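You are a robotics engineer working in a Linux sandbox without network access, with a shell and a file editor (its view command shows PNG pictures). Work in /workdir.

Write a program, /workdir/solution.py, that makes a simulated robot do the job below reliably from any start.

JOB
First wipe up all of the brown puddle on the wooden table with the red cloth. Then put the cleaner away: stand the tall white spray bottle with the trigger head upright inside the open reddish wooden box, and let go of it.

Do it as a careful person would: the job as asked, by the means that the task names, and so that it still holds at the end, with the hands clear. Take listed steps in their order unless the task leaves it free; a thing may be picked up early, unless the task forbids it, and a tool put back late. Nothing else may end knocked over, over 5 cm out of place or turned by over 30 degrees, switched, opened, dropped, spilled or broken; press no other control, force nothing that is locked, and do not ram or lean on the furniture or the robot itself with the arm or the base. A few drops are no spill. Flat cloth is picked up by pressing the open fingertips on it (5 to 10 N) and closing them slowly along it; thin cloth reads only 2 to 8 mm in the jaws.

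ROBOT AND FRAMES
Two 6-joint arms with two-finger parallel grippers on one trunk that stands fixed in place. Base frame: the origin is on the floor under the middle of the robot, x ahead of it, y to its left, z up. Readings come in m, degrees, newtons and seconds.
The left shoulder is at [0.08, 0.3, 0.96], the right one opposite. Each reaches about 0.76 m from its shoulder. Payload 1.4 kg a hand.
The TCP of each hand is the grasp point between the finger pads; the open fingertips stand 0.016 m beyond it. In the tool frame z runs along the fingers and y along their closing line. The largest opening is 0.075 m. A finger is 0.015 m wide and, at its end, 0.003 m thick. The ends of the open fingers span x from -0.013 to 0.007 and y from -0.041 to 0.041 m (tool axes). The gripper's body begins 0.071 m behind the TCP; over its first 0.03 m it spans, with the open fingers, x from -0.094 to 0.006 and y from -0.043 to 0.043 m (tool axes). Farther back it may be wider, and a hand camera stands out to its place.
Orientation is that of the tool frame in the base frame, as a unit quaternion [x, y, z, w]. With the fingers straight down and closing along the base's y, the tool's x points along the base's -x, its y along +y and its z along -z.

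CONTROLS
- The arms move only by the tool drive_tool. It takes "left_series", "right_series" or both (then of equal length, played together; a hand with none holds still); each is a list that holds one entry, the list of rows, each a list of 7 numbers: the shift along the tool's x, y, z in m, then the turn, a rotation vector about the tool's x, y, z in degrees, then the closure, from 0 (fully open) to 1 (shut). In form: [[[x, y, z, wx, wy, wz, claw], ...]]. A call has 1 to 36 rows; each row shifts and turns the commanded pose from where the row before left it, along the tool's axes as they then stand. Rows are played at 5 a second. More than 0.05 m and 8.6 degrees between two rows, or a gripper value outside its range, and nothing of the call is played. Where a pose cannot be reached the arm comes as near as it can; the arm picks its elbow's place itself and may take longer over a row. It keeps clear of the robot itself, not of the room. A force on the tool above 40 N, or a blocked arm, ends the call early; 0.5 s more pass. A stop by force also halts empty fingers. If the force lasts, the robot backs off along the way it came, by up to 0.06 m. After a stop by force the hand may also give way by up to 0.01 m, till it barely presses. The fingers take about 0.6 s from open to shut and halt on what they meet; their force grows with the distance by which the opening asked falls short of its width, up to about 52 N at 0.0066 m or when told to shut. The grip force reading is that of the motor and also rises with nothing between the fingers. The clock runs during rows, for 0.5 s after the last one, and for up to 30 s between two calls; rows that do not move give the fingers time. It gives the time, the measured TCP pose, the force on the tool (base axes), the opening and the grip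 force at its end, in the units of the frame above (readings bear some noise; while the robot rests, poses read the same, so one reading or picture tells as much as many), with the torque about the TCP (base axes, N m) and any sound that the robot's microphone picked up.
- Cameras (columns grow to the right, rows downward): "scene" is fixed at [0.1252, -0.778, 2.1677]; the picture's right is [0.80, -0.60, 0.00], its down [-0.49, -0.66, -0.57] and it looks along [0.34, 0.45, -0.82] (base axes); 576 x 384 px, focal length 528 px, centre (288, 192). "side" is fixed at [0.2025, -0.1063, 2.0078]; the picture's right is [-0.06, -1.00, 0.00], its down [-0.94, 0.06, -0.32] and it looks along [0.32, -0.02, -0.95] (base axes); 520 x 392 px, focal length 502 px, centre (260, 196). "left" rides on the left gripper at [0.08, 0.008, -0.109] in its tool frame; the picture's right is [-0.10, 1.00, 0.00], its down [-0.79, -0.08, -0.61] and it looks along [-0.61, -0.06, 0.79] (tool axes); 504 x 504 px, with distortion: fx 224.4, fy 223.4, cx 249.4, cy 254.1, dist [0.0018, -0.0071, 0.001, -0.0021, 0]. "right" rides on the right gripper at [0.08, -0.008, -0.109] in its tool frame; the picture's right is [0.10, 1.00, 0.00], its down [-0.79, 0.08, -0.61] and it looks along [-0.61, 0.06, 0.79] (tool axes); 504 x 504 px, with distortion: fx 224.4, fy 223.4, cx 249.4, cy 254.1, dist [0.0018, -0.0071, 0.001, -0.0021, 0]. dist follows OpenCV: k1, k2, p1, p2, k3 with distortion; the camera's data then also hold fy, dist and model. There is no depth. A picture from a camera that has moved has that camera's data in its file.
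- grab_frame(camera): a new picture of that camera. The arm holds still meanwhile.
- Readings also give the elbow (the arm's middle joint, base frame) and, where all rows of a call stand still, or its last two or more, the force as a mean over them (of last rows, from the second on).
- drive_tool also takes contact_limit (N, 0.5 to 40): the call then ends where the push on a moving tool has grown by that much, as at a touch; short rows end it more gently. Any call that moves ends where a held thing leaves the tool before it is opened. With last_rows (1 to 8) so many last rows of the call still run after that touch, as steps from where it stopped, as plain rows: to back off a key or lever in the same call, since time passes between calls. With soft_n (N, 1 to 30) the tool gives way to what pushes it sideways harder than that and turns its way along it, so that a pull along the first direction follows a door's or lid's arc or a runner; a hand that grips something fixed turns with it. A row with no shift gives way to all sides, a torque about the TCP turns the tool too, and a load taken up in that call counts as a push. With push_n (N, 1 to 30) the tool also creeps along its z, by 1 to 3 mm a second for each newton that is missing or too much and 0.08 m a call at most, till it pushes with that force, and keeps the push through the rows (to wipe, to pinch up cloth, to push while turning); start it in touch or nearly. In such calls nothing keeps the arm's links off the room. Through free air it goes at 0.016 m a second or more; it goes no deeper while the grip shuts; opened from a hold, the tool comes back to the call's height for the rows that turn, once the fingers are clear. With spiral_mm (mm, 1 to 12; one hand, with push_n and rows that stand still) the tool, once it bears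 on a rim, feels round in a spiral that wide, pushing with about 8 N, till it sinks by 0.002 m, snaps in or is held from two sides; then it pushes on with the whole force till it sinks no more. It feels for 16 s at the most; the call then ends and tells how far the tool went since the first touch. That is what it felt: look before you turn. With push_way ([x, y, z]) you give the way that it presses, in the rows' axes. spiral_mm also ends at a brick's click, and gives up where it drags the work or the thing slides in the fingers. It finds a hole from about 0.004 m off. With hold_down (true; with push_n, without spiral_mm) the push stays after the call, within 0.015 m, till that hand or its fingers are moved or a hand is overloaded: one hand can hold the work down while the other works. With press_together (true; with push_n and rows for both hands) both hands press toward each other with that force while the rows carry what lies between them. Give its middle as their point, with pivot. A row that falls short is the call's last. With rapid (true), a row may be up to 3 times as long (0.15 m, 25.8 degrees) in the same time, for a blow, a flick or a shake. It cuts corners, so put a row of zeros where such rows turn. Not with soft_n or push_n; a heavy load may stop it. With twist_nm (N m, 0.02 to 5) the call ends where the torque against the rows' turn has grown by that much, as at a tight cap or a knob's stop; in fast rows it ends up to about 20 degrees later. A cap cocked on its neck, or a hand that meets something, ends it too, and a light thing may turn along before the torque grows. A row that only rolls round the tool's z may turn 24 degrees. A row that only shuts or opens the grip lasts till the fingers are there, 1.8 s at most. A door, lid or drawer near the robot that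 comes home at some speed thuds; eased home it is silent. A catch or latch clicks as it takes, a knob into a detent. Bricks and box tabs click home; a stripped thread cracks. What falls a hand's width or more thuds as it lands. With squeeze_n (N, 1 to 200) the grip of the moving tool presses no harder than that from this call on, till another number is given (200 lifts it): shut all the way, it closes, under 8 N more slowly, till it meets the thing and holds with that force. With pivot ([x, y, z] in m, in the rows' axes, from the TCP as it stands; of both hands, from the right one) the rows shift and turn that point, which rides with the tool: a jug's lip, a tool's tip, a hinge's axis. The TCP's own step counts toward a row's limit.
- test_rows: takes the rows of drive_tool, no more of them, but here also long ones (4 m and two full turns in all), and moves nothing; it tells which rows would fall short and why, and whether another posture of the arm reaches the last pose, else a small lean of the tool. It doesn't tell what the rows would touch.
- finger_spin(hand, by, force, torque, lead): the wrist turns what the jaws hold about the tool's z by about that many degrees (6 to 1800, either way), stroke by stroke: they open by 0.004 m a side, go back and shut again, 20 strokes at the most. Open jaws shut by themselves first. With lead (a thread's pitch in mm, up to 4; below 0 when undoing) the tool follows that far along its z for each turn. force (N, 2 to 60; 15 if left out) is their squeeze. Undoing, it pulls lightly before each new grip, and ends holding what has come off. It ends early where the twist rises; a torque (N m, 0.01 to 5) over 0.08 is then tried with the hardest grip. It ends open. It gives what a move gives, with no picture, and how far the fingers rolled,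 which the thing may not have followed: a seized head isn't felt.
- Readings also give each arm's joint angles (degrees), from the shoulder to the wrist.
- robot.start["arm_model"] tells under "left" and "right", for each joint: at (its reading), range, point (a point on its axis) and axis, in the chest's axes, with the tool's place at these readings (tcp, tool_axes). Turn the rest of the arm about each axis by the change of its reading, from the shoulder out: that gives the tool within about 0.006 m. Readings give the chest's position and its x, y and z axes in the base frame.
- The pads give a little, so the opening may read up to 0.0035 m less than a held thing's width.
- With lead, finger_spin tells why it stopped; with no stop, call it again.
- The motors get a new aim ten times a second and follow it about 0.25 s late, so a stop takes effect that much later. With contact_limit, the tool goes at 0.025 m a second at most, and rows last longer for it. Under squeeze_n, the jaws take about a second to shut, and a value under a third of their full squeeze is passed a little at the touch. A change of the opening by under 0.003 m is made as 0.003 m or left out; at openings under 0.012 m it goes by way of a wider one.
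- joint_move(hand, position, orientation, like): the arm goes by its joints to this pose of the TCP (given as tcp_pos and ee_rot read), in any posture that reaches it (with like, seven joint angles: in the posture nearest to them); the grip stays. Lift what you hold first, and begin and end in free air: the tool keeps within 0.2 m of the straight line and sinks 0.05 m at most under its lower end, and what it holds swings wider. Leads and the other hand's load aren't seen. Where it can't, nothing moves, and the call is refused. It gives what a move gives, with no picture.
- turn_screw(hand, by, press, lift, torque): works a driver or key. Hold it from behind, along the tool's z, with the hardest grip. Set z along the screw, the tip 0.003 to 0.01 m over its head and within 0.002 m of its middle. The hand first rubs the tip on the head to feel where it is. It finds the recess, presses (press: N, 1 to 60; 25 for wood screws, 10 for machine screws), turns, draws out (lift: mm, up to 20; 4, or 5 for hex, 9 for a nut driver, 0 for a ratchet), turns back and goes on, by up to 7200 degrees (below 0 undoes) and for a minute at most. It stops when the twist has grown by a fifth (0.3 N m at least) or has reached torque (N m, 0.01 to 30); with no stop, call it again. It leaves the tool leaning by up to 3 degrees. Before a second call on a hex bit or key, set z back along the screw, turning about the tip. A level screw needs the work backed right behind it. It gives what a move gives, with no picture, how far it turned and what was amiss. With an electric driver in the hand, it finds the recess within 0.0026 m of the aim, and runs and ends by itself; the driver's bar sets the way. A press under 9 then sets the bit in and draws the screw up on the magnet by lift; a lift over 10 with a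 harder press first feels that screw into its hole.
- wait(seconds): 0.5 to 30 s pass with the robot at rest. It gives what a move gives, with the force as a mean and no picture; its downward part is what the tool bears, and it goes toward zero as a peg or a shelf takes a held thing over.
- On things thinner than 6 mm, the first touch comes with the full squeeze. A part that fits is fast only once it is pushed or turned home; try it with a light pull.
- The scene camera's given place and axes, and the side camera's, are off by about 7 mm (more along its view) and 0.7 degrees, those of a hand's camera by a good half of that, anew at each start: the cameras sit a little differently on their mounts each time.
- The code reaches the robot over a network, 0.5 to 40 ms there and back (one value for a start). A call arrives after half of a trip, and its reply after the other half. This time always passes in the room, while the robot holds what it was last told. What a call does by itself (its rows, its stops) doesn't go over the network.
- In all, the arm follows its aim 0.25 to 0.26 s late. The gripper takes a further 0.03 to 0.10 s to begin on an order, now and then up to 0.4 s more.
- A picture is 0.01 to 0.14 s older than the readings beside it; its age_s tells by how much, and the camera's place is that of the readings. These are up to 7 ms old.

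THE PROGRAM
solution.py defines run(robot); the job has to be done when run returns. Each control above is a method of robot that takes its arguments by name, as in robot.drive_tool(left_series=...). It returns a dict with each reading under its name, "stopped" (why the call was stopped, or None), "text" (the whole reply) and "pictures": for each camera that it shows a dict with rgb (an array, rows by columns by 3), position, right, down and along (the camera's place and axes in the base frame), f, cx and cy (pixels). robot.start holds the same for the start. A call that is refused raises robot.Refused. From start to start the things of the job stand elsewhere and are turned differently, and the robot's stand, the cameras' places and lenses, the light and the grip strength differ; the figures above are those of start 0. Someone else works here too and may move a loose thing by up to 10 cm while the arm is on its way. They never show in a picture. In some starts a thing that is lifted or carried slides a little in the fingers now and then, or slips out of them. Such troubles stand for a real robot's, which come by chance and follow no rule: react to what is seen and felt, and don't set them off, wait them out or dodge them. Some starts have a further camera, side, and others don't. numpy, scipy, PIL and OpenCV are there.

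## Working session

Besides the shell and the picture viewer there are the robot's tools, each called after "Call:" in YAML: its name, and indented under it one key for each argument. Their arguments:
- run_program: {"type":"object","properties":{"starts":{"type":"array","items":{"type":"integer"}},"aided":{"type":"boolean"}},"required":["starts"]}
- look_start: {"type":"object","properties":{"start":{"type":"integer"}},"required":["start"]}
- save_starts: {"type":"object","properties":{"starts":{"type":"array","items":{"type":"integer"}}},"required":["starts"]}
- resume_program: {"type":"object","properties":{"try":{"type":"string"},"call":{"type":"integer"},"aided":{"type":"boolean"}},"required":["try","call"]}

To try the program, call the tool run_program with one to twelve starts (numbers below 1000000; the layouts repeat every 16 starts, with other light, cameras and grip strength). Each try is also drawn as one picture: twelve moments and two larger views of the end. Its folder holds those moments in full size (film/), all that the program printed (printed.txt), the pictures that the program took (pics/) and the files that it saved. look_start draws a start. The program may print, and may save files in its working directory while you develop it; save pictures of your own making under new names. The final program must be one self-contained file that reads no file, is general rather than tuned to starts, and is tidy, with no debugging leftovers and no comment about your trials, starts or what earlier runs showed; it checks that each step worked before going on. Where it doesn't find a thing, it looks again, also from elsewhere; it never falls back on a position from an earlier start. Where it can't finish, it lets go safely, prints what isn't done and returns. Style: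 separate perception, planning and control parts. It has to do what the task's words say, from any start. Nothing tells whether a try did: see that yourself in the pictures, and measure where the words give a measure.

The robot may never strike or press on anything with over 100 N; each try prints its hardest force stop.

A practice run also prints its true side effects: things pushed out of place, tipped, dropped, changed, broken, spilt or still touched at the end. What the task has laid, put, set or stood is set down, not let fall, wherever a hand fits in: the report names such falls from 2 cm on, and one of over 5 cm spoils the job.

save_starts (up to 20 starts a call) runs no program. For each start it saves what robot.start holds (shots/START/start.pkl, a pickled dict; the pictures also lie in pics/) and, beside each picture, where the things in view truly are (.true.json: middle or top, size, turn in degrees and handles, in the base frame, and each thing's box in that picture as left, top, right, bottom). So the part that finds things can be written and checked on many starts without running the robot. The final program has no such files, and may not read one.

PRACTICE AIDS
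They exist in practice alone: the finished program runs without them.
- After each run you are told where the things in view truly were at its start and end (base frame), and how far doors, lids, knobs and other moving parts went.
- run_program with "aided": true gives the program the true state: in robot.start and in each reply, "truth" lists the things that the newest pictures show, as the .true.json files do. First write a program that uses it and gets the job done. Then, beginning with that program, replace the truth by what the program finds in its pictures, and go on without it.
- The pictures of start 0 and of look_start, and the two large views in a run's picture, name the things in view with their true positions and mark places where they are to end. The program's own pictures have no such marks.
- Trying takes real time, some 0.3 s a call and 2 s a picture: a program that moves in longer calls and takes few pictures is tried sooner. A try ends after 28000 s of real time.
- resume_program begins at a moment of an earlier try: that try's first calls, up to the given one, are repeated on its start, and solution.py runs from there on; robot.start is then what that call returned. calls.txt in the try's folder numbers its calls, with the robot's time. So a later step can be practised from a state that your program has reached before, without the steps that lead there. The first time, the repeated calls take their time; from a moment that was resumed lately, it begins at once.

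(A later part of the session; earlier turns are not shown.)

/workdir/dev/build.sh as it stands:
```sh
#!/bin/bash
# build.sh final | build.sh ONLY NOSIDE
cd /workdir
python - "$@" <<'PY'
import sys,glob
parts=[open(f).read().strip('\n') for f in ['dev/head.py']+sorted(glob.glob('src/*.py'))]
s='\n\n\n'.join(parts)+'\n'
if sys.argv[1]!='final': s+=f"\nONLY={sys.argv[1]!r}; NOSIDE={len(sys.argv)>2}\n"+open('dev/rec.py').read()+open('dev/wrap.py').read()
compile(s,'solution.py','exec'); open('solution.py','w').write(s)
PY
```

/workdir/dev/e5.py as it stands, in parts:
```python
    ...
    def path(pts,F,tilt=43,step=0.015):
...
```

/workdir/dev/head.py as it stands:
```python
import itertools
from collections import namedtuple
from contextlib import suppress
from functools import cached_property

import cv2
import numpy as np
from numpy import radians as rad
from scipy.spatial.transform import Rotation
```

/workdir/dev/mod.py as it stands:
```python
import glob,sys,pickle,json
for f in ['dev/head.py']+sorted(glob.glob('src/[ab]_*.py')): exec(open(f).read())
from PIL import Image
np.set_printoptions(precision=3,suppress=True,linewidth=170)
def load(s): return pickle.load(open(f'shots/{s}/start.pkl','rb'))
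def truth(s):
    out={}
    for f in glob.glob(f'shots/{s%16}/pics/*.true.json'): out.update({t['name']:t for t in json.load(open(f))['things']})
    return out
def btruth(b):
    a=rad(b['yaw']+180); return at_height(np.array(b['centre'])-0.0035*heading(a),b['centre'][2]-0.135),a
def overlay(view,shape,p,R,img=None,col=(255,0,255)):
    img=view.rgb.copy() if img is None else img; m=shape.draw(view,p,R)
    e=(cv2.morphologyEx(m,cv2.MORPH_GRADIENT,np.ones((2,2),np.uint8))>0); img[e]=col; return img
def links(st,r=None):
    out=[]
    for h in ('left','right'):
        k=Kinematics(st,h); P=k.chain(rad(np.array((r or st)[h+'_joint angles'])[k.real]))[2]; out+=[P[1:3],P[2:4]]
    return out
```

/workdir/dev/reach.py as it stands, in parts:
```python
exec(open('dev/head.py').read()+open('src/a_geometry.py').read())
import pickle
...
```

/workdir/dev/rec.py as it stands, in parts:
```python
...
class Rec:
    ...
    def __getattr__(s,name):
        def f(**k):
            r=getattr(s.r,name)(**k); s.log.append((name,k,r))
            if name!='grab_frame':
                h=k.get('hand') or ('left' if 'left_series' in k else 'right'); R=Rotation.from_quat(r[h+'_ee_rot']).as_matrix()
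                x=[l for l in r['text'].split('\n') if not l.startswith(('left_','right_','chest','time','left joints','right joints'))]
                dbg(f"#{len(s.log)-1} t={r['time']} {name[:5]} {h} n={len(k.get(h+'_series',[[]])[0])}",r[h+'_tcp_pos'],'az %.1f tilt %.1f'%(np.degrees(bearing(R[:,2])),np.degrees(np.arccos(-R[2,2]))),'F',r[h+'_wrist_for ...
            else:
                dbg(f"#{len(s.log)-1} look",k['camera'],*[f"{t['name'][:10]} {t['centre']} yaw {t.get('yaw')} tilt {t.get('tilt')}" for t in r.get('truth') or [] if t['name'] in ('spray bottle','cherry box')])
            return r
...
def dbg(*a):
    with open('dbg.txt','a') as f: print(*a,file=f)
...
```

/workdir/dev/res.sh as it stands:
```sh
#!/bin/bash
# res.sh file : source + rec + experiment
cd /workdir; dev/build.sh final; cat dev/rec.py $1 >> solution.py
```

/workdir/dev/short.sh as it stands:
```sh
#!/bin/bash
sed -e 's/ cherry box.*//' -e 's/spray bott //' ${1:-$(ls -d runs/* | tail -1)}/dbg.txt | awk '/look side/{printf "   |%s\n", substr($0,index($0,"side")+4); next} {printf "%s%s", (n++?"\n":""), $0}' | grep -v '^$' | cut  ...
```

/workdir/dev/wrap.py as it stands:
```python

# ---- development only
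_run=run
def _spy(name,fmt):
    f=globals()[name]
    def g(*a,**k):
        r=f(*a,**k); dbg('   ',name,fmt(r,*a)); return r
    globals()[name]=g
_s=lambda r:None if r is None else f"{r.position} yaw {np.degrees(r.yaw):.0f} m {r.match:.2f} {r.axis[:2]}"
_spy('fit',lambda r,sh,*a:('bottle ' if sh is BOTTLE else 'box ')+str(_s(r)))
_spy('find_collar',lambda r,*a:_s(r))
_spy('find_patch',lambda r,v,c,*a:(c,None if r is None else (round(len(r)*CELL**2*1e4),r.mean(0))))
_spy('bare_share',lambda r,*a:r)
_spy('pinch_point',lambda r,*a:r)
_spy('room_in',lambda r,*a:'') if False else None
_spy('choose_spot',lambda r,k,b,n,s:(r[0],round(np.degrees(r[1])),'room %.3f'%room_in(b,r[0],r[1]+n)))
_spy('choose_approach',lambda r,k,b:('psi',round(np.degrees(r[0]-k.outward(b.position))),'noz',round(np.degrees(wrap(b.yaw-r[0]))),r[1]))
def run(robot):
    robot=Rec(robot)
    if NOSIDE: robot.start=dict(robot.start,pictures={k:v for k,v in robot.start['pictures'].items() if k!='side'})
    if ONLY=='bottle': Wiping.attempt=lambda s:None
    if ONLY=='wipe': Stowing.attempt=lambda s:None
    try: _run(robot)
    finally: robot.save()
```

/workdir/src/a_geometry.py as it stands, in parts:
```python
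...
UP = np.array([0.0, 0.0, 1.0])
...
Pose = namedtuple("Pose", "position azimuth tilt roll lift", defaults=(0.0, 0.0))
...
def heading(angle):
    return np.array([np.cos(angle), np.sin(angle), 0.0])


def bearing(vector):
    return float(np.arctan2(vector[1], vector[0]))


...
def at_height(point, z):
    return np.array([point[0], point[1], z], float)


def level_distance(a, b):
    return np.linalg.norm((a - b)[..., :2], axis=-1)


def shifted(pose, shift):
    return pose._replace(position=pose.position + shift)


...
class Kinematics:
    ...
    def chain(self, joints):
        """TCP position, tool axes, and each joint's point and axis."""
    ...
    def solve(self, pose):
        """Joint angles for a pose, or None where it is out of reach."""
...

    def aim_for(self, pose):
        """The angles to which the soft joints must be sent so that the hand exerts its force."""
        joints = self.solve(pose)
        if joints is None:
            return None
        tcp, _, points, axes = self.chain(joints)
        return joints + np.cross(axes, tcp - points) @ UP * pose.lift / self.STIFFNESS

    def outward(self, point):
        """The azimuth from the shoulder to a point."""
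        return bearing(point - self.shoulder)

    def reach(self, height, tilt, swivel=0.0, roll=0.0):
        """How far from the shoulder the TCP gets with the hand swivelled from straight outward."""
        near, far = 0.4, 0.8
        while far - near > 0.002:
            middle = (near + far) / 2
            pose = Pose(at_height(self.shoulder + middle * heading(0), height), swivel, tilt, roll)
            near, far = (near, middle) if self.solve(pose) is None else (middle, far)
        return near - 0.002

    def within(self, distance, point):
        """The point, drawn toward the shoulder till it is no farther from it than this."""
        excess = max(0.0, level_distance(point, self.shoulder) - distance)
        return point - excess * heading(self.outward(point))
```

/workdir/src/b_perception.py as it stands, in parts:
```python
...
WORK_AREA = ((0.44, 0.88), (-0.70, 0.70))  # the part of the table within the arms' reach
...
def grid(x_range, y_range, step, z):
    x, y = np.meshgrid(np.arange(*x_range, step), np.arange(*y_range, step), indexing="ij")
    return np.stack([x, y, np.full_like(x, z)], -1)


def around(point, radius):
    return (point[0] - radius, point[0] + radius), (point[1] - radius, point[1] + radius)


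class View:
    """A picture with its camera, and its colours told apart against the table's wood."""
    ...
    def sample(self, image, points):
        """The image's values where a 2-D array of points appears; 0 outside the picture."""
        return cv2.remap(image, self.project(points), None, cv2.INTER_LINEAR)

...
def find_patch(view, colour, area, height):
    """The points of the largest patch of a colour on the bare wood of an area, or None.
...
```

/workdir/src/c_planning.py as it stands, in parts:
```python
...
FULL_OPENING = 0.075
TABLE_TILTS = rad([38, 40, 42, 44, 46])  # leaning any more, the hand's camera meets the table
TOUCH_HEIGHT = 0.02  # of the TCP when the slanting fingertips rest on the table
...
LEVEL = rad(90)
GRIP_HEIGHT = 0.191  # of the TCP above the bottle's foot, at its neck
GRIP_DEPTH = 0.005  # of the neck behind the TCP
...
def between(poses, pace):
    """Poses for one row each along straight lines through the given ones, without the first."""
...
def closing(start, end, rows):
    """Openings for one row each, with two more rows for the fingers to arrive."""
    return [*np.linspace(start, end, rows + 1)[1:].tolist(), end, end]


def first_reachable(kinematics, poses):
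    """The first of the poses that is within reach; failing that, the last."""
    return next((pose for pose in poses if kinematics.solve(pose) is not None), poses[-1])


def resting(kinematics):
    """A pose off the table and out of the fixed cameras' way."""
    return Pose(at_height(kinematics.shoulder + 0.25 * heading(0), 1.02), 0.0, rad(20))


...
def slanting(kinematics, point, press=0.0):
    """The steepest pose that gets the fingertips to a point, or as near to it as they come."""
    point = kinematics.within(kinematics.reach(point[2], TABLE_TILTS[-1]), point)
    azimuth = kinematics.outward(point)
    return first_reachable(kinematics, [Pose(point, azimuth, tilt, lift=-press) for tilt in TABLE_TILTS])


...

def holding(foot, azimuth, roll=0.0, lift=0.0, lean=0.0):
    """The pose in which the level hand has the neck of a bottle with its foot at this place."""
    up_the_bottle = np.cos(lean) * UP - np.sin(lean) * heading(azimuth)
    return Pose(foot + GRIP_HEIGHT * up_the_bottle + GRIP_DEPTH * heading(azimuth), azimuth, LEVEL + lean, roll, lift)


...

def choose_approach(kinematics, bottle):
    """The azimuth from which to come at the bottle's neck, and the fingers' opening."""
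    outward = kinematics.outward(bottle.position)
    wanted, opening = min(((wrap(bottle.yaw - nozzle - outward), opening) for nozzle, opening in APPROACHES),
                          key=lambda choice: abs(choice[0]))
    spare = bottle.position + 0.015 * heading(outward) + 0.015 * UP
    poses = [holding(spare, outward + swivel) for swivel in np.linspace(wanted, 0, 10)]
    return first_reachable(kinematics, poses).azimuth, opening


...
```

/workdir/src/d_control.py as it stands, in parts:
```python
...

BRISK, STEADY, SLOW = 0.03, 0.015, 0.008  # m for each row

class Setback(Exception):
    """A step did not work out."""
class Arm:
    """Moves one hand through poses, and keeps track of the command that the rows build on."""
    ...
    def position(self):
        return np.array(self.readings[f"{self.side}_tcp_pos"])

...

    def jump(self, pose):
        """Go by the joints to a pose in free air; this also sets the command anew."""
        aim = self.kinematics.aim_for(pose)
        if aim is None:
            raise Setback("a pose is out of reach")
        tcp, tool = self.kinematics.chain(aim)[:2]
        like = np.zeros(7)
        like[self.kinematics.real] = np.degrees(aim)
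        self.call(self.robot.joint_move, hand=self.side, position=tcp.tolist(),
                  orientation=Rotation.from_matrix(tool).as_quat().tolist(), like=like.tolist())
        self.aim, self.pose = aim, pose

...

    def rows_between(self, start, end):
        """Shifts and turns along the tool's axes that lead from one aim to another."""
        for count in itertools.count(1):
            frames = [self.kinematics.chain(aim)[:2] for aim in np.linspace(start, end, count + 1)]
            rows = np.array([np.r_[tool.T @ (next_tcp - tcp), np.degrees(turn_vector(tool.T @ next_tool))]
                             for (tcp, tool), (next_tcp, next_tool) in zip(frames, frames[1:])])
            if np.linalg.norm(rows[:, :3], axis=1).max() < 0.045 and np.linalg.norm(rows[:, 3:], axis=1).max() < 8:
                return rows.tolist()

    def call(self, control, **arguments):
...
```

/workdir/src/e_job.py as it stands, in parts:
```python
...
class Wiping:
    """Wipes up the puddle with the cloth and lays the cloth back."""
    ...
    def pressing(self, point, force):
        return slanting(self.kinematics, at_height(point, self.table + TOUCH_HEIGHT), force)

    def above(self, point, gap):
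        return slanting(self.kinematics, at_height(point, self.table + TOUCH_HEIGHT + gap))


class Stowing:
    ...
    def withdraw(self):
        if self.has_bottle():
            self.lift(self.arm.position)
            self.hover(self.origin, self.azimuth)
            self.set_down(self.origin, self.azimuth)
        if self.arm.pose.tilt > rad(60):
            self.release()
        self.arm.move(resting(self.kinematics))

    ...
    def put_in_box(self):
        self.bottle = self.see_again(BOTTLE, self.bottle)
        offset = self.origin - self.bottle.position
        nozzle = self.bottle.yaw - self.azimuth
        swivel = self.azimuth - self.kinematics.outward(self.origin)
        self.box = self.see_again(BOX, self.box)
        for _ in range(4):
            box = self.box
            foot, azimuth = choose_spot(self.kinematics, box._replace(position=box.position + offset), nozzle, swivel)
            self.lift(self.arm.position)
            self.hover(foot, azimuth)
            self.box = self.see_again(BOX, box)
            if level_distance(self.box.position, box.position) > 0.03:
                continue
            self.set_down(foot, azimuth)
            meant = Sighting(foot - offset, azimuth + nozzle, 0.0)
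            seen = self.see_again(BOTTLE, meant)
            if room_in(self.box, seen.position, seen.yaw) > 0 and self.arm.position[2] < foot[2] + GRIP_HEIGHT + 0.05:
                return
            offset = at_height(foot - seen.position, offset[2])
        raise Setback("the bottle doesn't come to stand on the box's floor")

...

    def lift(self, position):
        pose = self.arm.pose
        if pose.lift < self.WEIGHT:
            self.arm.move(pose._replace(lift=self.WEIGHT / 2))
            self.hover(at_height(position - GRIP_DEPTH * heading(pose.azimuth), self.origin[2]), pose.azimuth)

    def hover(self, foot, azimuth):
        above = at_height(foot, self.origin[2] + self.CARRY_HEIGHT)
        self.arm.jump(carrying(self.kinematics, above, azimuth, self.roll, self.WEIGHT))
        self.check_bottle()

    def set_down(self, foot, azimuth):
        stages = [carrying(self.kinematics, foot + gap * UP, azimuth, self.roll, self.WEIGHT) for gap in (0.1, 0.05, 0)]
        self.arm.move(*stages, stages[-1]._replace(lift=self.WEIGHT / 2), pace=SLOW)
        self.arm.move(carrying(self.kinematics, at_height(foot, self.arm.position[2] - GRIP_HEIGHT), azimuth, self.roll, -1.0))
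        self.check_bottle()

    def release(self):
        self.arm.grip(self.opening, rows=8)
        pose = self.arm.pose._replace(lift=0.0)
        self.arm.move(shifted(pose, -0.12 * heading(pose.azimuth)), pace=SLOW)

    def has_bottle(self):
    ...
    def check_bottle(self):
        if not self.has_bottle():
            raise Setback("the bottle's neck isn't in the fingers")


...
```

```bash
cd /workdir && python - <<'E'
import re
def sub(f,a,b):
    s=open(f).read(); assert s.count(a)==1,(f,a,s.count(a)); open(f,'w').write(s.replace(a,b))
def cut(f,a,b,new):
    s=open(f).read(); i=s.index(a); j=s.index(b,i) if b else len(s); open(f,'w').write(s[:i]+new+s[j:])
g='src/a_geometry.py'
sub(g,"rad(29)","rad(30)")
cut(g,"    def aim_for(","    def within(",'''    def aim_for(self, pose):
        """The angles to which the soft joints must be sent so that the hand exerts its force, or None."""
        joints = self.solve(pose)
        if joints is None:
            return None
        tcp, _, points, axes = self.chain(joints)
        aim = joints + np.cross(axes, tcp - points) @ UP * pose.lift / self.STIFFNESS
        return aim if np.all((self.low <= aim) & (aim <= self.high)) else None

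    def outward(self, point):
        """The azimuth from the shoulder to a point."""
        return bearing(point - self.shoulder)

    def drawn_in(self, pose):
        """The pose, drawn toward the shoulder as far as the arm's length requires."""
        if self.aim_for(pose) is not None:
            return pose
        inward = -heading(self.outward(pose.position))
        least, most = 0.0, 0.25
        while most - least > 0.002:
            middle = (least + most) / 2
            least, most = (middle, most) if self.aim_for(shifted(pose, middle * inward)) is None else (least, middle)
        return shifted(pose, most * inward)

    def reach(self, height, tilt, swivel=0.0):
        """How far from the shoulder the TCP gets with the hand swivelled from straight outward."""
        beyond = Pose(at_height(self.shoulder + 0.8 * heading(0), height), swivel, tilt)
        return level_distance(self.drawn_in(beyond).position, self.shoulder)

''')
p='src/c_planning.py'
cut(p,"def first_reachable(","def resting(",'''def first_reachable(kinematics, poses):
    """The first of the poses that is within reach; failing that, the last one drawn in."""
    return kinematics.drawn_in(next((pose for pose in poses if kinematics.aim_for(pose) is not None), poses[-1]))


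''')
sub(p,"    point = kinematics.within(kinematics.reach(point[2], TABLE_TILTS[-1]), point)\n","")
cut(p,"def holding(","def choose_approach(",'''def holding(foot, azimuth, roll=0.0, lift=0.0):
    """The pose in which the level hand has the neck of a bottle with its foot at this place."""
    return Pose(foot + GRIP_HEIGHT * UP + GRIP_DEPTH * heading(azimuth), azimuth, LEVEL, roll, lift)


''')
c='src/d_control.py'
cut(c,"    def jump(","    def rows_between(",'''    def aim_for(self, pose):
        aim = self.kinematics.aim_for(self.kinematics.drawn_in(pose))
        if aim is None:
            raise Setback("a pose is out of reach")
        return aim

    def jump(self, pose):
        """Go by the joints to a pose; this also sets the command anew."""
        aim = self.aim_for(pose)
        tcp, tool = self.kinematics.chain(aim)[:2]
        like = np.zeros(7)
        like[self.kinematics.real] = np.degrees(aim)
        self.call(self.robot.joint_move, hand=self.side, position=tcp.tolist(),
                  orientation=Rotation.from_matrix(tool).as_quat().tolist(), like=like.tolist())
        self.aim, self.pose = aim, pose

    def carry(self, *poses, pace):
        """Take a load through poses in short moves by the joints, which may end with it in the air."""
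        for pose in between([self.pose, *poses], pace):
            self.jump(pose)

    def move(self, *poses, pace=BRISK):
        """Go in straight lines through poses."""
        self.play([(pose, self.opening) for pose in between([self.pose, *poses], pace)])

    def grip(self, opening, rows=6):
        """Bring the fingers evenly to an opening and give them time to get there."""
        self.play([(self.pose, width) for width in closing(self.opening, opening, rows)])

    def play(self, steps):
        """Drive through steps, each a pose and an opening of the fingers."""
        aims = [self.aim_for(pose) for pose, _ in steps]
        rows = [row + [1 - opening / FULL_OPENING]
                for start, end, (_, opening) in zip([self.aim, *aims], aims, steps)
                for row in self.rows_between(start, end)]
        self.opening = steps[-1][1]
        for first in range(0, len(rows), 36):
            self.call(self.robot.drive_tool, **{f"{self.side}_series": [rows[first:first + 36]]})
        self.aim, self.pose = aims[-1], steps[-1][0]

''')
j='src/e_job.py'
sub(j,"            self.lift(self.arm.position)\n            self.hover(self.origin, self.azimuth)","            self.hover(self.origin, self.azimuth)")
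sub(j,"            self.lift(self.arm.position)\n            self.hover(foot, azimuth)","            self.hover(foot, azimuth)")
cut(j,"    def lift(","    def release(",'''    def hover(self, foot, azimuth):
        """Take up the bottle's weight, raise it above the box's rim and bring it over a place."""
        goal = holding(at_height(foot, self.origin[2] + self.CARRY_HEIGHT), azimuth, self.roll, self.WEIGHT)
        bearing_it = self.arm.pose._replace(lift=self.WEIGHT)
        raised = bearing_it._replace(position=at_height(bearing_it.position, goal.position[2]))
        self.arm.carry(bearing_it, raised, pace=GENTLE)
        self.arm.carry(goal, pace=BRISK)
        self.check_bottle()

    def set_down(self, foot, azimuth):
        down = holding(foot, azimuth, self.roll, self.WEIGHT)
        self.arm.move(down, down._replace(lift=self.WEIGHT / 2), pace=SLOW)
        self.arm.move(down._replace(position=at_height(down.position, self.arm.position[2]), lift=-1.0))
        self.check_bottle()

''')
sub(c,"BRISK, STEADY, SLOW = 0.03, 0.015, 0.008  # m for each row","BRISK, STEADY, GENTLE, SLOW = 0.03, 0.015, 0.012, 0.008  # m for each step")
E
python - <<'E'
s=open('/workdir/dev/rec.py').read()
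s=s.replace("""            else:
                dbg(f"#{len(s.log)-1} look\"""","""                if name=='joint_move' and r[h+'_grip_width']<0.04 and globals().get('PEEK'): f2=s.r.grab_frame(camera='scene'); s.log.append(('grab_frame',{'camera':'scene'},{'truth':f2.get('truth')})); dbg('   look side',*[f"{t['centre']} yaw {t.get('yaw')} tilt {t.get('tilt')}" for t in f2.get('truth') or [] if t['name']=='spray bottle'])
            else:
                dbg(f"#{len(s.log)-1} look\"""")
s=s.replace("('spray bottle','cherry box')","('spray bottle','cherry box','solvent cloth')")
open('/workdir/dev/rec.py','w').write(s)
E
grep -n "truth" runs/020_start20/dbg.txt | head -1; python - <<'E'
import pickle
l=pickle.load(open('/workdir/runs/020_start20/log.pkl','rb'))
for i in (44,45,46): print(l[i][0], list(l[i][2].keys())[:30], l[i][2].get('truth') and [t['name'] for t in l[i][2]['truth']])
E
```

```text
drive_tool ['stopped', 'text', 'time', 'left_tcp_pos', 'left_ee_rot', 'left_wrist_force', 'left_ft_torque', 'left_grip_width', 'left_gripper_force', 'left_joint angles', 'left_elbow', 'right_tcp_pos', 'right_ee_rot', 'right_wrist_force', 'right_ft_torque', 'right_grip_width', 'right_gripper_force', 'right_joint angles', 'right_elbow', "right joints allow a turn about the tool's z of", 'chest position', 'chest axes', 'truth', 'pictures'] ['solvent cloth', 'spray bottle', 'cherry box', 'spray bottle trigger', 'inflator hose', 'inflator battery']
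joint_move ['stopped', 'text', 'time', 'left_tcp_pos', 'left_ee_rot', 'left_wrist_force', 'left_ft_torque', 'left_grip_width', 'left_gripper_force', 'left_joint angles', 'left_elbow', 'right_tcp_pos', 'right_ee_rot', 'right_wrist_force', 'right_ft_torque', 'right_grip_width', 'right_gripper_force', 'right_joint angles', 'right_elbow', 'chest position', 'chest axes', 'stopped (right hand)', 'truth', 'pictures'] ['solvent cloth', 'spray bottle', 'cherry box', 'spray bottle trigger']
drive_tool ['stopped', 'text', 'time', 'left_tcp_pos', 'left_ee_rot', 'left_wrist_force', 'left_mean force', 'left_ft_torque', 'left_grip_width', 'left_gripper_force', 'left_joint angles', 'left_elbow', 'right_tcp_pos', 'right_ee_rot', 'right_wrist_force', 'right_mean force', 'right_ft_torque', 'right_grip_width', 'right_gripper_force', 'right_joint angles', 'right_elbow', "right joints allow a turn about the tool's z of", 'chest position', 'chest axes', 'truth', 'pictures'] ['solvent cloth', 'spray bottle', 'cherry box', 'inflator hose']
```

```bash
cd /workdir && cat > dev/rec.py <<'E'
# ---- development only: records every call
import pickle
def _t(r,names):
    return [f"|{t['name'][:4]} {t['centre']} y{t.get('yaw')} t{t.get('tilt')}" for t in r.get('truth') or [] if t['name'] in names]
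class Rec:
    def __init__(s,robot):
        s.r=robot; s.start=robot.start; s.Refused=robot.Refused; s.log=[('start',{},robot.start)]
    def __getattr__(s,name):
        def f(**k):
            r=getattr(s.r,name)(**k); s.log.append((name,k,r if name=='grab_frame' else {a:b for a,b in r.items() if a!='pictures'}))
            if name!='grab_frame':
                h=k.get('hand') or ('left' if 'left_series' in k else 'right'); R=Rotation.from_quat(r[h+'_ee_rot']).as_matrix()
                dbg(f"#{len(s.log)-1} t={r['time']} {name[0]}{h[0]}{len(k.get(h+'_series',[[]])[0])}",np.array(r[h+'_tcp_pos']),'az%.0f ti%.0f'%(np.degrees(bearing(R[:,2])),np.degrees(np.arccos(-R[2,2]))),'Fz',r[h+'_wrist_force'][2],'w',r[h+'_grip_width'],round(r[h+'_gripper_force']),*_t(r,('spray bottle',) if h=='right' else ('solvent cloth',)),r['stopped'] or '',*[l for l in r['text'].split('\n') if 'sound' in l or 'heard' in l])
            else:
                dbg(f"#{len(s.log)-1} look",k['camera'],*_t(r,('spray bottle','cherry box','solvent cloth')))
            return r
        return f
    def truth(s,name):
        for _,_,r in s.log[::-1]:
            for t in r.get('truth') or []:
                if t['name']==name: return t
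    def save(s):
        pickle.dump(s.log,open('log.pkl','wb'))
def dbg(*a):
    with open('dbg.txt','a') as f: print(*a,file=f)
np.set_printoptions(precision=3,suppress=True,linewidth=170)
E
dev/build.sh bottle
```

```text
(no output)
```

Call:
run_program:
  starts: [17,18,20,26,28,29,30,31]
  aided: true

```text
start 17: the program ran to its end; ended at 59 s after 54 calls; force stops 0; side effects: none; picture: runs/028_start17/film.png
truly, at the start (base frame, m): solvent cloth middle [0.683, 0.258, 0.881], its own corners [[0.573, 0.329, 0.881], [0.574, 0.19, 0.881], [0.79, 0.192, 0.881], [0.789, 0.33, 0.881]], 100% lying open; spray bottle middle [0.668, 0.03, 1.015], turned 25.0 degrees; cherry box middle [0.752, -0.25, 0.915], turned 168.0 degrees; spray bottle trigger middle [0.635, 0.014, 1.105], turned to -0.0 degrees (shut 0.0, open 20.0)
truly, at the end (base frame, m): solvent cloth middle [0.683, 0.258, 0.881], its own corners [[0.573, 0.329, 0.881], [0.574, 0.19, 0.881], [0.79, 0.192, 0.881], [0.789, 0.33, 0.881]], 100% lying open; spray bottle middle [0.761, -0.25, 1.025], turned 1.0 degrees; cherry box middle [0.752, -0.25, 0.915], turned 168.0 degrees; spray bottle trigger middle [0.724, -0.251, 1.115], turned to -0.0 degrees (shut 0.0, open 20.0)
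truly, parts that move: spray bottle trigger turns from 0 (shut) to 20 (open) degrees: -0 at the start, -0 to -0 on the way, -0 at the end
The job is done.

start 18: the program ran to its end; ended at 61 s after 56 calls; force stops 0; side effects: none; picture: runs/028_start18/film.png
truly, at the start (base frame, m): solvent cloth middle [0.683, 0.008, 0.881], its own corners [[0.573, 0.079, 0.881], [0.574, -0.06, 0.881], [0.79, -0.058, 0.881], [0.789, 0.08, 0.881]], 100% lying open; spray bottle middle [0.559, -0.228, 1.015], turned 114.0 degrees; cherry box middle [0.712, -0.525, 0.915], turned 40.0 degrees; spray bottle trigger middle [0.574, -0.262, 1.105], turned to -0.0 degrees (shut 0.0, open 20.0)
truly, at the end (base frame, m): solvent cloth middle [0.683, 0.008, 0.881], its own corners [[0.573, 0.079, 0.881], [0.574, -0.06, 0.881], [0.79, -0.058, 0.881], [0.789, 0.08, 0.881]], 100% lying open; spray bottle middle [0.714, -0.536, 1.025], turned 99.0 degrees; cherry box middle [0.712, -0.525, 0.915], turned 40.0 degrees
truly, parts that move: spray bottle trigger turns from 0 (shut) to 20 (open) degrees: -0 at the start, -0 to -0 on the way, -0 at the end
The job is done.

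start 20: the program ran to its end; ended at 61 s after 57 calls; force stops 0; side effects: none; picture: runs/028_start20/film.png
truly, at the start (base frame, m): solvent cloth middle [0.683, 0.008, 0.881], its own corners [[0.573, 0.079, 0.881], [0.574, -0.06, 0.881], [0.79, -0.058, 0.881], [0.789, 0.08, 0.881]], 100% lying open; spray bottle middle [0.645, -0.165, 1.015], turned 74.0 degrees; cherry box middle [0.681, -0.532, 0.915], turned -54.0 degrees; spray bottle trigger middle [0.635, -0.201, 1.105], turned to -0.0 degrees (shut 0.0, open 20.0)
truly, at the end (base frame, m): solvent cloth middle [0.683, 0.008, 0.881], its own corners [[0.573, 0.079, 0.881], [0.574, -0.06, 0.881], [0.79, -0.058, 0.881], [0.789, 0.08, 0.881]], 100% lying open; spray bottle middle [0.686, -0.527, 1.025], turned 43.0 degrees; cherry box middle [0.681, -0.532, 0.915], turned -54.0 degrees; spray bottle trigger middle [0.659, -0.552, 1.115], turned to -0.0 degrees (shut 0.0, open 20.0)
truly, parts that move: spray bottle trigger turns from 0 (shut) to 20 (open) degrees: -0 at the start, -0 to -0 on the way, -0 at the end
The job is done.

start 26: the program ran to its end; ended at 60 s after 57 calls; force stops 0; side effects: none; picture: runs/028_start26/film.png
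truly, at the start (base frame, m): solvent cloth middle [0.683, 0.058, 0.881], its own corners [[0.573, 0.129, 0.881], [0.574, -0.01, 0.881], [0.79, -0.008, 0.881], [0.789, 0.13, 0.881]], 100% lying open; spray bottle middle [0.535, -0.099, 1.015], turned 169.0 degrees; cherry box middle [0.749, -0.402, 0.915], turned 68.0 degrees; spray bottle trigger middle [0.571, -0.107, 1.105], turned to -0.0 degrees (shut 0.0, open 20.0)
truly, at the end (base frame, m): solvent cloth middle [0.683, 0.058, 0.881], its own corners [[0.573, 0.129, 0.881], [0.574, -0.01, 0.881], [0.79, -0.008, 0.881], [0.789, 0.13, 0.881]], 100% lying open; spray bottle middle [0.756, -0.406, 1.025], turned 141.0 degrees; cherry box middle [0.749, -0.402, 0.915], turned 68.0 degrees
truly, parts that move: spray bottle trigger turns from 0 (shut) to 20 (open) degrees: -0 at the start, -0 to -0 on the way, -0 at the end
The job is done.

start 28: the program ran to its end; ended at 61 s after 59 calls; force stops 0; side effects: none; picture: runs/028_start28/film.png
truly, at the start (base frame, m): solvent cloth middle [0.683, 0.058, 0.881], its own corners [[0.573, 0.129, 0.881], [0.574, -0.01, 0.881], [0.79, -0.008, 0.881], [0.789, 0.13, 0.881]], 100% lying open; spray bottle middle [0.648, -0.187, 1.015], turned 48.0 degrees; cherry box middle [0.689, -0.443, 0.915], turned 28.0 degrees; spray bottle trigger middle [0.624, -0.214, 1.105], turned to -0.0 degrees (shut 0.0, open 20.0)
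truly, at the end (base frame, m): solvent cloth middle [0.683, 0.058, 0.881], its own corners [[0.573, 0.129, 0.881], [0.574, -0.01, 0.881], [0.79, -0.008, 0.881], [0.789, 0.13, 0.881]], 100% lying open; spray bottle middle [0.695, -0.443, 1.025], turned -44.0 degrees; cherry box middle [0.689, -0.443, 0.915], turned 28.0 degrees; spray bottle trigger middle [0.668, -0.418, 1.115], turned to -0.0 degrees (shut 0.0, open 20.0)
truly, parts that move: spray bottle trigger turns from 0 (shut) to 20 (open) degrees: -0 at the start, -0 to -0 on the way, -0 at the end
The job is done.

start 29: the program ran to its end; ended at 62 s after 55 calls; force stops 0; side effects: none; picture: runs/028_start29/film.png
truly, at the start (base frame, m): solvent cloth middle [0.683, 0.058, 0.881], its own corners [[0.573, 0.129, 0.881], [0.574, -0.01, 0.881], [0.79, -0.008, 0.881], [0.789, 0.13, 0.881]], 100% lying open; spray bottle middle [0.721, -0.207, 1.015], turned 172.0 degrees; cherry box middle [0.738, -0.47, 0.915], turned 4.0 degrees; spray bottle trigger middle [0.758, -0.212, 1.105], turned to -0.0 degrees (shut 0.0, open 20.0)
truly, at the end (base frame, m): solvent cloth middle [0.683, 0.058, 0.881], its own corners [[0.573, 0.129, 0.881], [0.574, -0.01, 0.881], [0.79, -0.008, 0.881], [0.789, 0.13, 0.881]], 100% lying open; spray bottle middle [0.737, -0.454, 1.025], turned 135.0 degrees; cherry box middle [0.738, -0.47, 0.915], turned 4.0 degrees
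truly, parts that move: spray bottle trigger turns from 0 (shut) to 20 (open) degrees: -0 at the start, -0 to -0 on the way, -0 at the end
The job is done.

start 30: the program ran to its end; ended at 59 s after 56 calls; force stops 0; side effects: none; picture: runs/028_start30/film.png
truly, at the start (base frame, m): solvent cloth middle [0.683, 0.058, 0.881], its own corners [[0.573, 0.129, 0.881], [0.574, -0.01, 0.881], [0.79, -0.008, 0.881], [0.789, 0.13, 0.881]], 100% lying open; spray bottle middle [0.574, -0.104, 1.015], turned -17.0 degrees; cherry box middle [0.557, -0.463, 0.915], turned 4.0 degrees; spray bottle trigger middle [0.539, -0.093, 1.105], turned to -0.0 degrees (shut 0.0, open 20.0)
truly, at the end (base frame, m): solvent cloth middle [0.683, 0.058, 0.881], its own corners [[0.573, 0.129, 0.881], [0.574, -0.01, 0.881], [0.79, -0.008, 0.881], [0.789, 0.13, 0.881]], 100% lying open; spray bottle middle [0.553, -0.468, 1.025], turned -64.0 degrees; cherry box middle [0.557, -0.463, 0.915], turned 4.0 degrees; spray bottle trigger middle [0.536, -0.435, 1.115], turned to -0.0 degrees (shut 0.0, open 20.0)
truly, parts that move: spray bottle trigger turns from 0 (shut) to 20 (open) degrees: -0 at the start, -0 to -0 on the way, -0 at the end
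The job is done.

start 31: the program ran to its end; ended at 59 s after 53 calls; force stops 0; side effects: none; picture: runs/028_start31/film.png
truly, at the start (base frame, m): solvent cloth middle [0.683, 0.058, 0.881], its own corners [[0.573, 0.129, 0.881], [0.574, -0.01, 0.881], [0.79, -0.008, 0.881], [0.789, 0.13, 0.881]], 100% lying open; spray bottle middle [0.623, -0.262, 1.015], turned 76.0 degrees; cherry box middle [0.679, -0.51, 0.915], turned -101.0 degrees; spray bottle trigger middle [0.615, -0.298, 1.105], turned to -0.0 degrees (shut 0.0, open 20.0)
truly, at the end (base frame, m): solvent cloth middle [0.683, 0.058, 0.881], its own corners [[0.573, 0.129, 0.881], [0.574, -0.01, 0.881], [0.79, -0.008, 0.881], [0.789, 0.13, 0.881]], 100% lying open; spray bottle middle [0.676, -0.493, 1.025], turned 13.0 degrees; cherry box middle [0.679, -0.51, 0.915], turned -101.0 degrees; spray bottle trigger middle [0.64, -0.502, 1.115], turned to -0.0 degrees (shut 0.0, open 20.0)
truly, parts that move: spray bottle trigger turns from 0 (shut) to 20 (open) degrees: -0 at the start, -0 to -0 on the way, -0 at the end
The job is done.
```

```bash
cd /workdir && cat > dev/carry.py <<'E'
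# summary of the carries of a run: slack events, slides, leans
import sys,glob,pickle,numpy as np
for d in sorted(glob.glob(f'runs/{sys.argv[1]}_start*')):
    log=pickle.load(open(d+'/log.pkl','rb')); out=[]; z0=None; last=None
    for i,(n,k,r) in enumerate(log):
        if n not in ('joint_move','drive_tool') or not (k.get('hand')=='right' or 'right_series' in k): continue
        b=[t for t in r.get('truth') or [] if t['name']=='spray bottle']
        if not b: continue
        b=b[0]; w=r['right_grip_width']; F=r['right_gripper_force']; rel=r['right_tcp_pos'][2]-b['centre'][2]
        if z0 is None:
            if w<0.04 and F>20: z0=rel; prev=rel; out.append(f"\n   grip#{i} w{w} h{r['right_tcp_pos'][2]:.3f}"); tilt=0; top=0
            continue
        h=b['centre'][2]-1.015; top=max(top,h)
        if n=='joint_move':
            tilt=max(tilt,b['tilt'])
            if F<20 or abs(rel-prev)>0.004: out.append(f"[#{i} h{h*100:.1f} slid{(rel-z0)*1000:.0f} F{F:.0f} w{w} t{b['tilt']}]")
            prev=rel
        else:
            out.append(f"(d#{i} h{h*100:.1f} t{b['tilt']} w{w})")
        if w>0.04 or w<0.01: out.append(f"top{top*100:.1f} maxtilt{tilt}"); z0=None
    print(d[5:],*out)
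E
python dev/carry.py 028
```

```text
028_start17 
   grip#13 w0.0294 h1.076 (d#47 h1.0 t1 w0.0294) (d#48 h1.0 t1 w0.0294) (d#50 h1.0 t0 w0.0748) top13.1 maxtilt4
028_start18 
   grip#13 w0.0306 h1.066 (d#49 h1.0 t0 w0.0306) (d#50 h1.0 t1 w0.0306) (d#52 h1.0 t0 w0.0503) top15.4 maxtilt3
028_start20 
   grip#13 w0.0325 h1.085 (d#50 h1.1 t1 w0.0325) (d#51 h1.0 t1 w0.0325) (d#53 h1.0 t0 w0.0496) top14.9 maxtilt3
028_start26 
   grip#13 w0.0337 h1.060 (d#50 h1.0 t1 w0.032) (d#51 h1.0 t0 w0.032) (d#53 h1.0 t0 w0.0751) top14.5 maxtilt1
028_start28 
   grip#13 w0.0322 h1.077 (d#52 h1.0 t1 w0.032) (d#53 h1.0 t0 w0.032) (d#55 h1.0 t0 w0.032) (d#56 h1.0 t0 w0.075) top15.3 maxtilt4
028_start29 
   grip#14 w0.0315 h1.052 (d#48 h1.1 t3 w0.0315) (d#49 h1.1 t3 w0.0315) (d#51 h1.0 t0 w0.0749) top12.8 maxtilt4
028_start30 
   grip#13 w0.0307 h1.060 (d#49 h1.1 t2 w0.0307) (d#50 h1.1 t2 w0.0307) (d#52 h1.0 t0 w0.0749) top14.7 maxtilt3
028_start31 
   grip#13 w0.0319 h1.081 (d#46 h1.1 t3 w0.0315) (d#47 h1.1 t3 w0.0315) (d#49 h1.1 t4 w0.0504) top15.2 maxtilt5
```

```bash
cd /workdir && tail -16 runs/028_start31/dbg.txt | sed 's/|solv[^|]*//' | cut -c1-200; grep -n -B8 -A12 "cloth isn't" runs/020_start25/printed.txt | head -5; head -42 runs/020_start25/dbg.txt | cut -c1-170
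```

```text
#42 t=38.8 jr0 [ 0.65  -0.452  1.234] az-52 ti89 Fz -12.7 w 0.0315 49 |spra [0.644, -0.442, 1.161] y26.0 t5 
#43 t=39.6 jr0 [ 0.635 -0.475  1.237] az-58 ti90 Fz -7.7 w 0.0315 50 |spra [0.631, -0.463, 1.164] y20.0 t4 
#44 t=40.4 jr0 [ 0.623 -0.494  1.232] az-63 ti90 Fz -9.1 w 0.0315 50 |spra [0.62, -0.481, 1.16] y15.0 t5 
#45 look side |spra [0.62, -0.481, 1.16] y15.0 t5 |cher [0.679, -0.51, 0.915] y-101.0 t0
    fit box [ 0.682 -0.518  0.88 ] yaw -101 m 0.50 [0. 0.]
#46 t=45.7 dr22 [ 0.68  -0.515  1.098] az-64 ti91 Fz -2.3 w 0.0315 50 |spra [0.678, -0.501, 1.026] y14.0 t3 
#47 t=47.1 dr4 [ 0.68  -0.515  1.095] az-64 ti91 Fz 0.4 w 0.0315 49 |spra [0.678, -0.501, 1.026] y14.0 t3 
#48 look side |spra [0.678, -0.501, 1.026] y14.0 t3 |cher [0.679, -0.51, 0.915] y-101.0 t0
    fit bottle [ 0.686 -0.513  0.893] yaw -162 m 0.48 [0. 0.]
#49 t=50.5 dr10 [ 0.68  -0.514  1.096] az-64 ti91 Fz 1.5 w 0.0504 0 |spra [0.674, -0.502, 1.026] y13.0 t4 
#50 t=54.1 dr15 [ 0.628 -0.41   1.091] az-64 ti90 Fz 0.6 w 0.0504 0 |spra [0.676, -0.493, 1.025] y13.0 t0 
#51 t=57.2 dr12 [ 0.313 -0.303  1.021] az-1 ti21 Fz -0.8 w 0.0504 0 |spra [0.676, -0.493, 1.025] y13.0 t0 
#52 look side |spra [0.676, -0.493, 1.025] y13.0 t0 |cher [0.679, -0.51, 0.915] y-101.0 t0
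    fit bottle [ 0.682 -0.502  0.88 ] yaw -166 m 0.89 [0. 0.]
    fit box [ 0.682 -0.518  0.88 ] yaw -100 m 0.76 [0. 0.]
#53 t=58.5 dr1 [ 0.312 -0.303  1.021] az-1 ti21 Fz 0.4 w 0.0504 0 |spra [0.676, -0.493, 1.025] y13.0 t0 
1:Setback in wiping up the puddle: the cloth isn't in the fingers.
2-The job is done.
#1 t=1.2 joint left n=0 [0.3116, 0.3012, 1.0205] az 0.4 tilt 20.1 F [4.1, 0.4, 3.4] w 0.075 0.0
#2 t=2.4 joint right n=0 [0.3126, -0.3008, 1.0213] az -0.2 tilt 20.4 F [-0.1, -1.4, -0.3] w 0.075 0.1
#3 look side spray bott [0.527, -0.159, 1.015] yaw -124.0 tilt 0 cherry box [0.669, -0.413, 0.915] yaw -4.0 tilt 0
    find_patch ('puddle', (42, array([0.679, 0.245, 0.88 ])))
#4 t=6.0 drive left n=15 [0.5558, 0.2585, 1.0399] az -4.8 tilt 41.8 F [-6.6, 0.9, -2.7] w 0.075 0.0
#5 look left spray bott [0.527, -0.159, 1.015] yaw -124.0 tilt 0 cherry box [0.669, -0.413, 0.915] yaw -4.0 tilt 0
    find_patch ('puddle', (53, array([0.676, 0.251, 0.88 ])))
#6 t=9.6 drive left n=15 [0.3124, 0.2991, 1.02] az 0.7 tilt 20.2 F [-0.3, 0.1, -1.7] w 0.075 0.0
#7 look side spray bott [0.527, -0.159, 1.015] yaw -124.0 tilt 0 cherry box [0.669, -0.413, 0.915] yaw -4.0 tilt 0
    find_patch ('cloth', (281, array([0.692, 0.059, 0.88 ])))
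    fit bottle [ 0.532 -0.16   0.88 ] yaw 58 m 0.76 [0. 0.]
    pinch_point [0.636 0.074 0.88 ]
#8 t=13.1 drive left n=11 [0.5628, 0.1038, 1.0243] az -20.9 tilt 35.5 F [-11.5, 4.3, -5.9] w 0.075 0.2
#9 look left spray bott [0.527, -0.159, 1.015] yaw -124.0 tilt 0 cherry box [0.669, -0.413, 0.915] yaw -4.0 tilt 0
    find_patch ('cloth', (305, array([0.676, 0.053, 0.88 ])))
    pinch_point [0.63  0.064 0.88 ]
#10 t=14.5 drive left n=4 [0.6289, 0.0668, 0.9526] az -22.0 tilt 41.8 F [-13.6, 5.9, -3.3] w 0.075 0.1
#11 t=16.4 drive left n=7 [0.626, 0.0656, 0.9007] az -22.4 tilt 37.2 F [-4.8, 2.3, 2.6] w 0.075 0.0
#12 t=22.0 drive left n=22 [0.6268, 0.0625, 0.8993] az -23.4 tilt 37.3 F [9.0, -4.6, 4.8] w 0.0 39.6
#13 t=23.1 drive left n=3 [0.6266, 0.063, 0.9153] az -23.0 tilt 38.2 F [-8.9, 3.9, -2.5] w 0.0 39.3
#14 t=26.4 drive left n=8 [0.6285, 0.0631, 0.9281] az -23.0 tilt 39.6 F [-3.6, 1.0, -1.3] w 0.075 0.0
#15 t=27.8 drive left n=4 [0.5602, 0.0918, 1.0114] az -22.9 tilt 34.3 F [9.5, -4.7, 3.5] w 0.075 0.1
#16 t=30.5 drive left n=11 [0.3128, 0.299, 1.0212] az 0.2 tilt 20.4 F [3.9, -2.6, 3.1] w 0.075 0.1
#17 t=31.2 drive left n=1 [0.3128, 0.2991, 1.0211] az 0.2 tilt 20.4 F [2.9, -1.0, 1.2] w 0.075 0.0
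#18 look side spray bott [0.527, -0.159, 1.015] yaw -124.0 tilt 0 cherry box [0.669, -0.413, 0.915] yaw -4.0 tilt 0
    find_patch ('cloth', (279, array([0.704, 0.072, 0.88 ])))
    fit bottle [ 0.532 -0.16   0.88 ] yaw 58 m 0.76 [0. 0.]
    pinch_point [0.646 0.1   0.88 ]
#19 t=34.6 drive left n=11 [0.5713, 0.1267, 1.0243] az -18.3 tilt 35.6 F [-12.9, 4.7, -6.6] w 0.075 0.0
#20 look left spray bott [0.527, -0.159, 1.015] yaw -124.0 tilt 0 cherry box [0.669, -0.413, 0.915] yaw -4.0 tilt 0
    find_patch ('cloth', (307, array([0.69 , 0.066, 0.879])))
    pinch_point [0.64  0.086 0.879]
#21 t=36.0 drive left n=4 [0.6414, 0.0881, 0.9535] az -19.9 tilt 42.4 F [8.7, -3.5, 1.8] w 0.075 0.1
#22 t=38.1 drive left n=7 [0.6362, 0.0886, 0.9004] az -20.3 tilt 37.0 F [-11.7, 4.1, 2.2] w 0.075 0.1
#23 t=44.5 drive left n=22 [0.6373, 0.0849, 0.8992] az -21.2 tilt 37.2 F [9.1, -4.0, 5.2] w 0.002 54.5
#24 t=45.7 drive left n=3 [0.6381, 0.0847, 0.9193] az -20.8 tilt 38.9 F [7.3, -3.0, -0.4] w 0.002 54.2
#25 t=47.0 drive left n=3 [0.6879, 0.1549, 0.9282] az -13.1 tilt 46.2 F [-13.1, 3.1, -1.1] w 0.002 55.3
#26 t=55.2 drive left n=36 [0.6605, 0.1946, 0.8995] az -11.2 tilt 39.3 F [13.2, -4.9, 4.2] w 0.002 54.9
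#27 t=63.0 drive left n=36 [0.6202, 0.3132, 0.899] az -0.9 tilt 38.1 F [-5.5, -2.3, 1.4] w 0.002 54.3
#28 t=66.9 drive left n=17 [0.5874, 0.1828, 0.918] az -11.4 tilt 37.4 F [4.5, -1.4, 0.0] w 0.002 54.8
#29 t=68.2 drive left n=4 [0.6894, 0.158, 0.9298] az -12.2 tilt 46.6 F [-13.7, 3.9, -2.9] w 0.002 55.0
#30 t=76.5 drive left n=36 [0.661, 0.1935, 0.8999] az -11.1 tilt 39.5 F [9.1, -3.1, 3.2] w 0.002 55.1
```

```bash
cd /workdir && cat > dev/dry.py <<'E'
# before / after of the puddle from the hand camera, rectified
import sys; sys.path.insert(0,'dev')
from mod import *
rows=[]
for d in sorted(sum((glob.glob(f'runs/{a}_start*') for a in sys.argv[1:]),[])):
    log=pickle.load(open(d+'/log.pkl','rb'))
    P=[r['pictures']['left'] for n,k,r in log if n=='grab_frame' and k['camera']=='left']
    a,b=View(P[0]),View(P[-1])
    p=find_patch(a,'puddle',WORK_AREA,0.88); m=p.mean(0)
    G=grid(*around(m,0.13),0.0012,0.88)[::-1,::-1][:216,:216].copy()
    im=np.vstack([v.sample(v.rgb,G) for v in (a,b)]); cv2.putText(im,d.split('start')[1],(3,14),0,0.5,(0,255,255),1); rows.append(im)
while len(rows)%6: rows.append(0*rows[0])
Image.fromarray(np.vstack([np.hstack(rows[i:i+6]) for i in range(0,len(rows),6)])).save('v/z.png')
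E
python dev/dry.py 016 020; grep -h -A1 "n=2[0-9] .*w 0.00\|n=22" runs/016*/dbg.txt runs/020*/dbg.txt | grep "left n=2[1-3]" | awk '{print $(NF-1)}' | tr '\n' ' '
```

```text
w w w w 0.0021 0.002 0.002 0.0023 0.002 0.0028 0.0028 0.0 0.002 0.0024 0.0024 0.0024 
```

View /workdir/v/z.png

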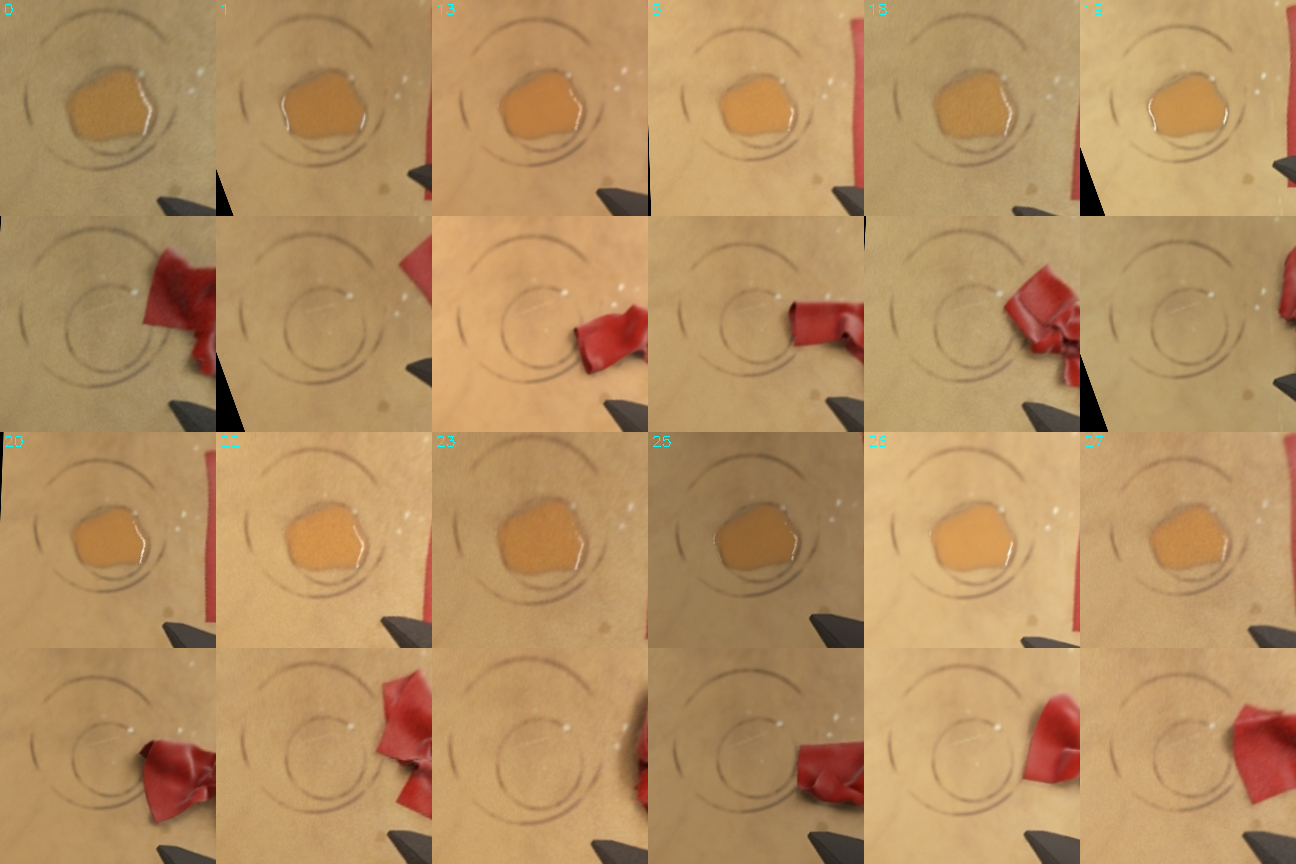

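```bash
cd /workdir && cat > dev/r3.py <<'E'
ROLL=0; FORCE=7
def run(robot):
    robot=Rec(robot)
    A=Arm(robot,'left'); k=A.kinematics; W=Wiping(A,None)
    A.jump(A.pose); point=np.array([0.63,0.064,0.88])
    def R(p): return p._replace(roll=rad(ROLL))
    A.move(R(W.above(point,0.05))); A.move(R(W.pressing(point,3)),pace=SLOW); W.table=A.position[2]-TOUCH_HEIGHT
    firm=R(W.pressing(point,FORCE)); A.move(firm,pace=SLOW)
    dbg('dq',np.degrees(A.aim-A.joints),A.readings['left_ft_torque'],A.position)
    robot.grab_frame(camera='left')
    A.play([(firm,o) for o in closing(FULL_OPENING,0.0,12)]); dbg('dq',np.degrees(A.aim-A.joints),A.readings['left_ft_torque'],A.position)
    robot.grab_frame(camera='left')
    A.move(R(W.above(point,0.03)),pace=STEADY)
    print(open('dbg.txt').read()[-520:]); robot.save()
E
dev/res.sh dev/r3.py
```

```text
(no output)
```

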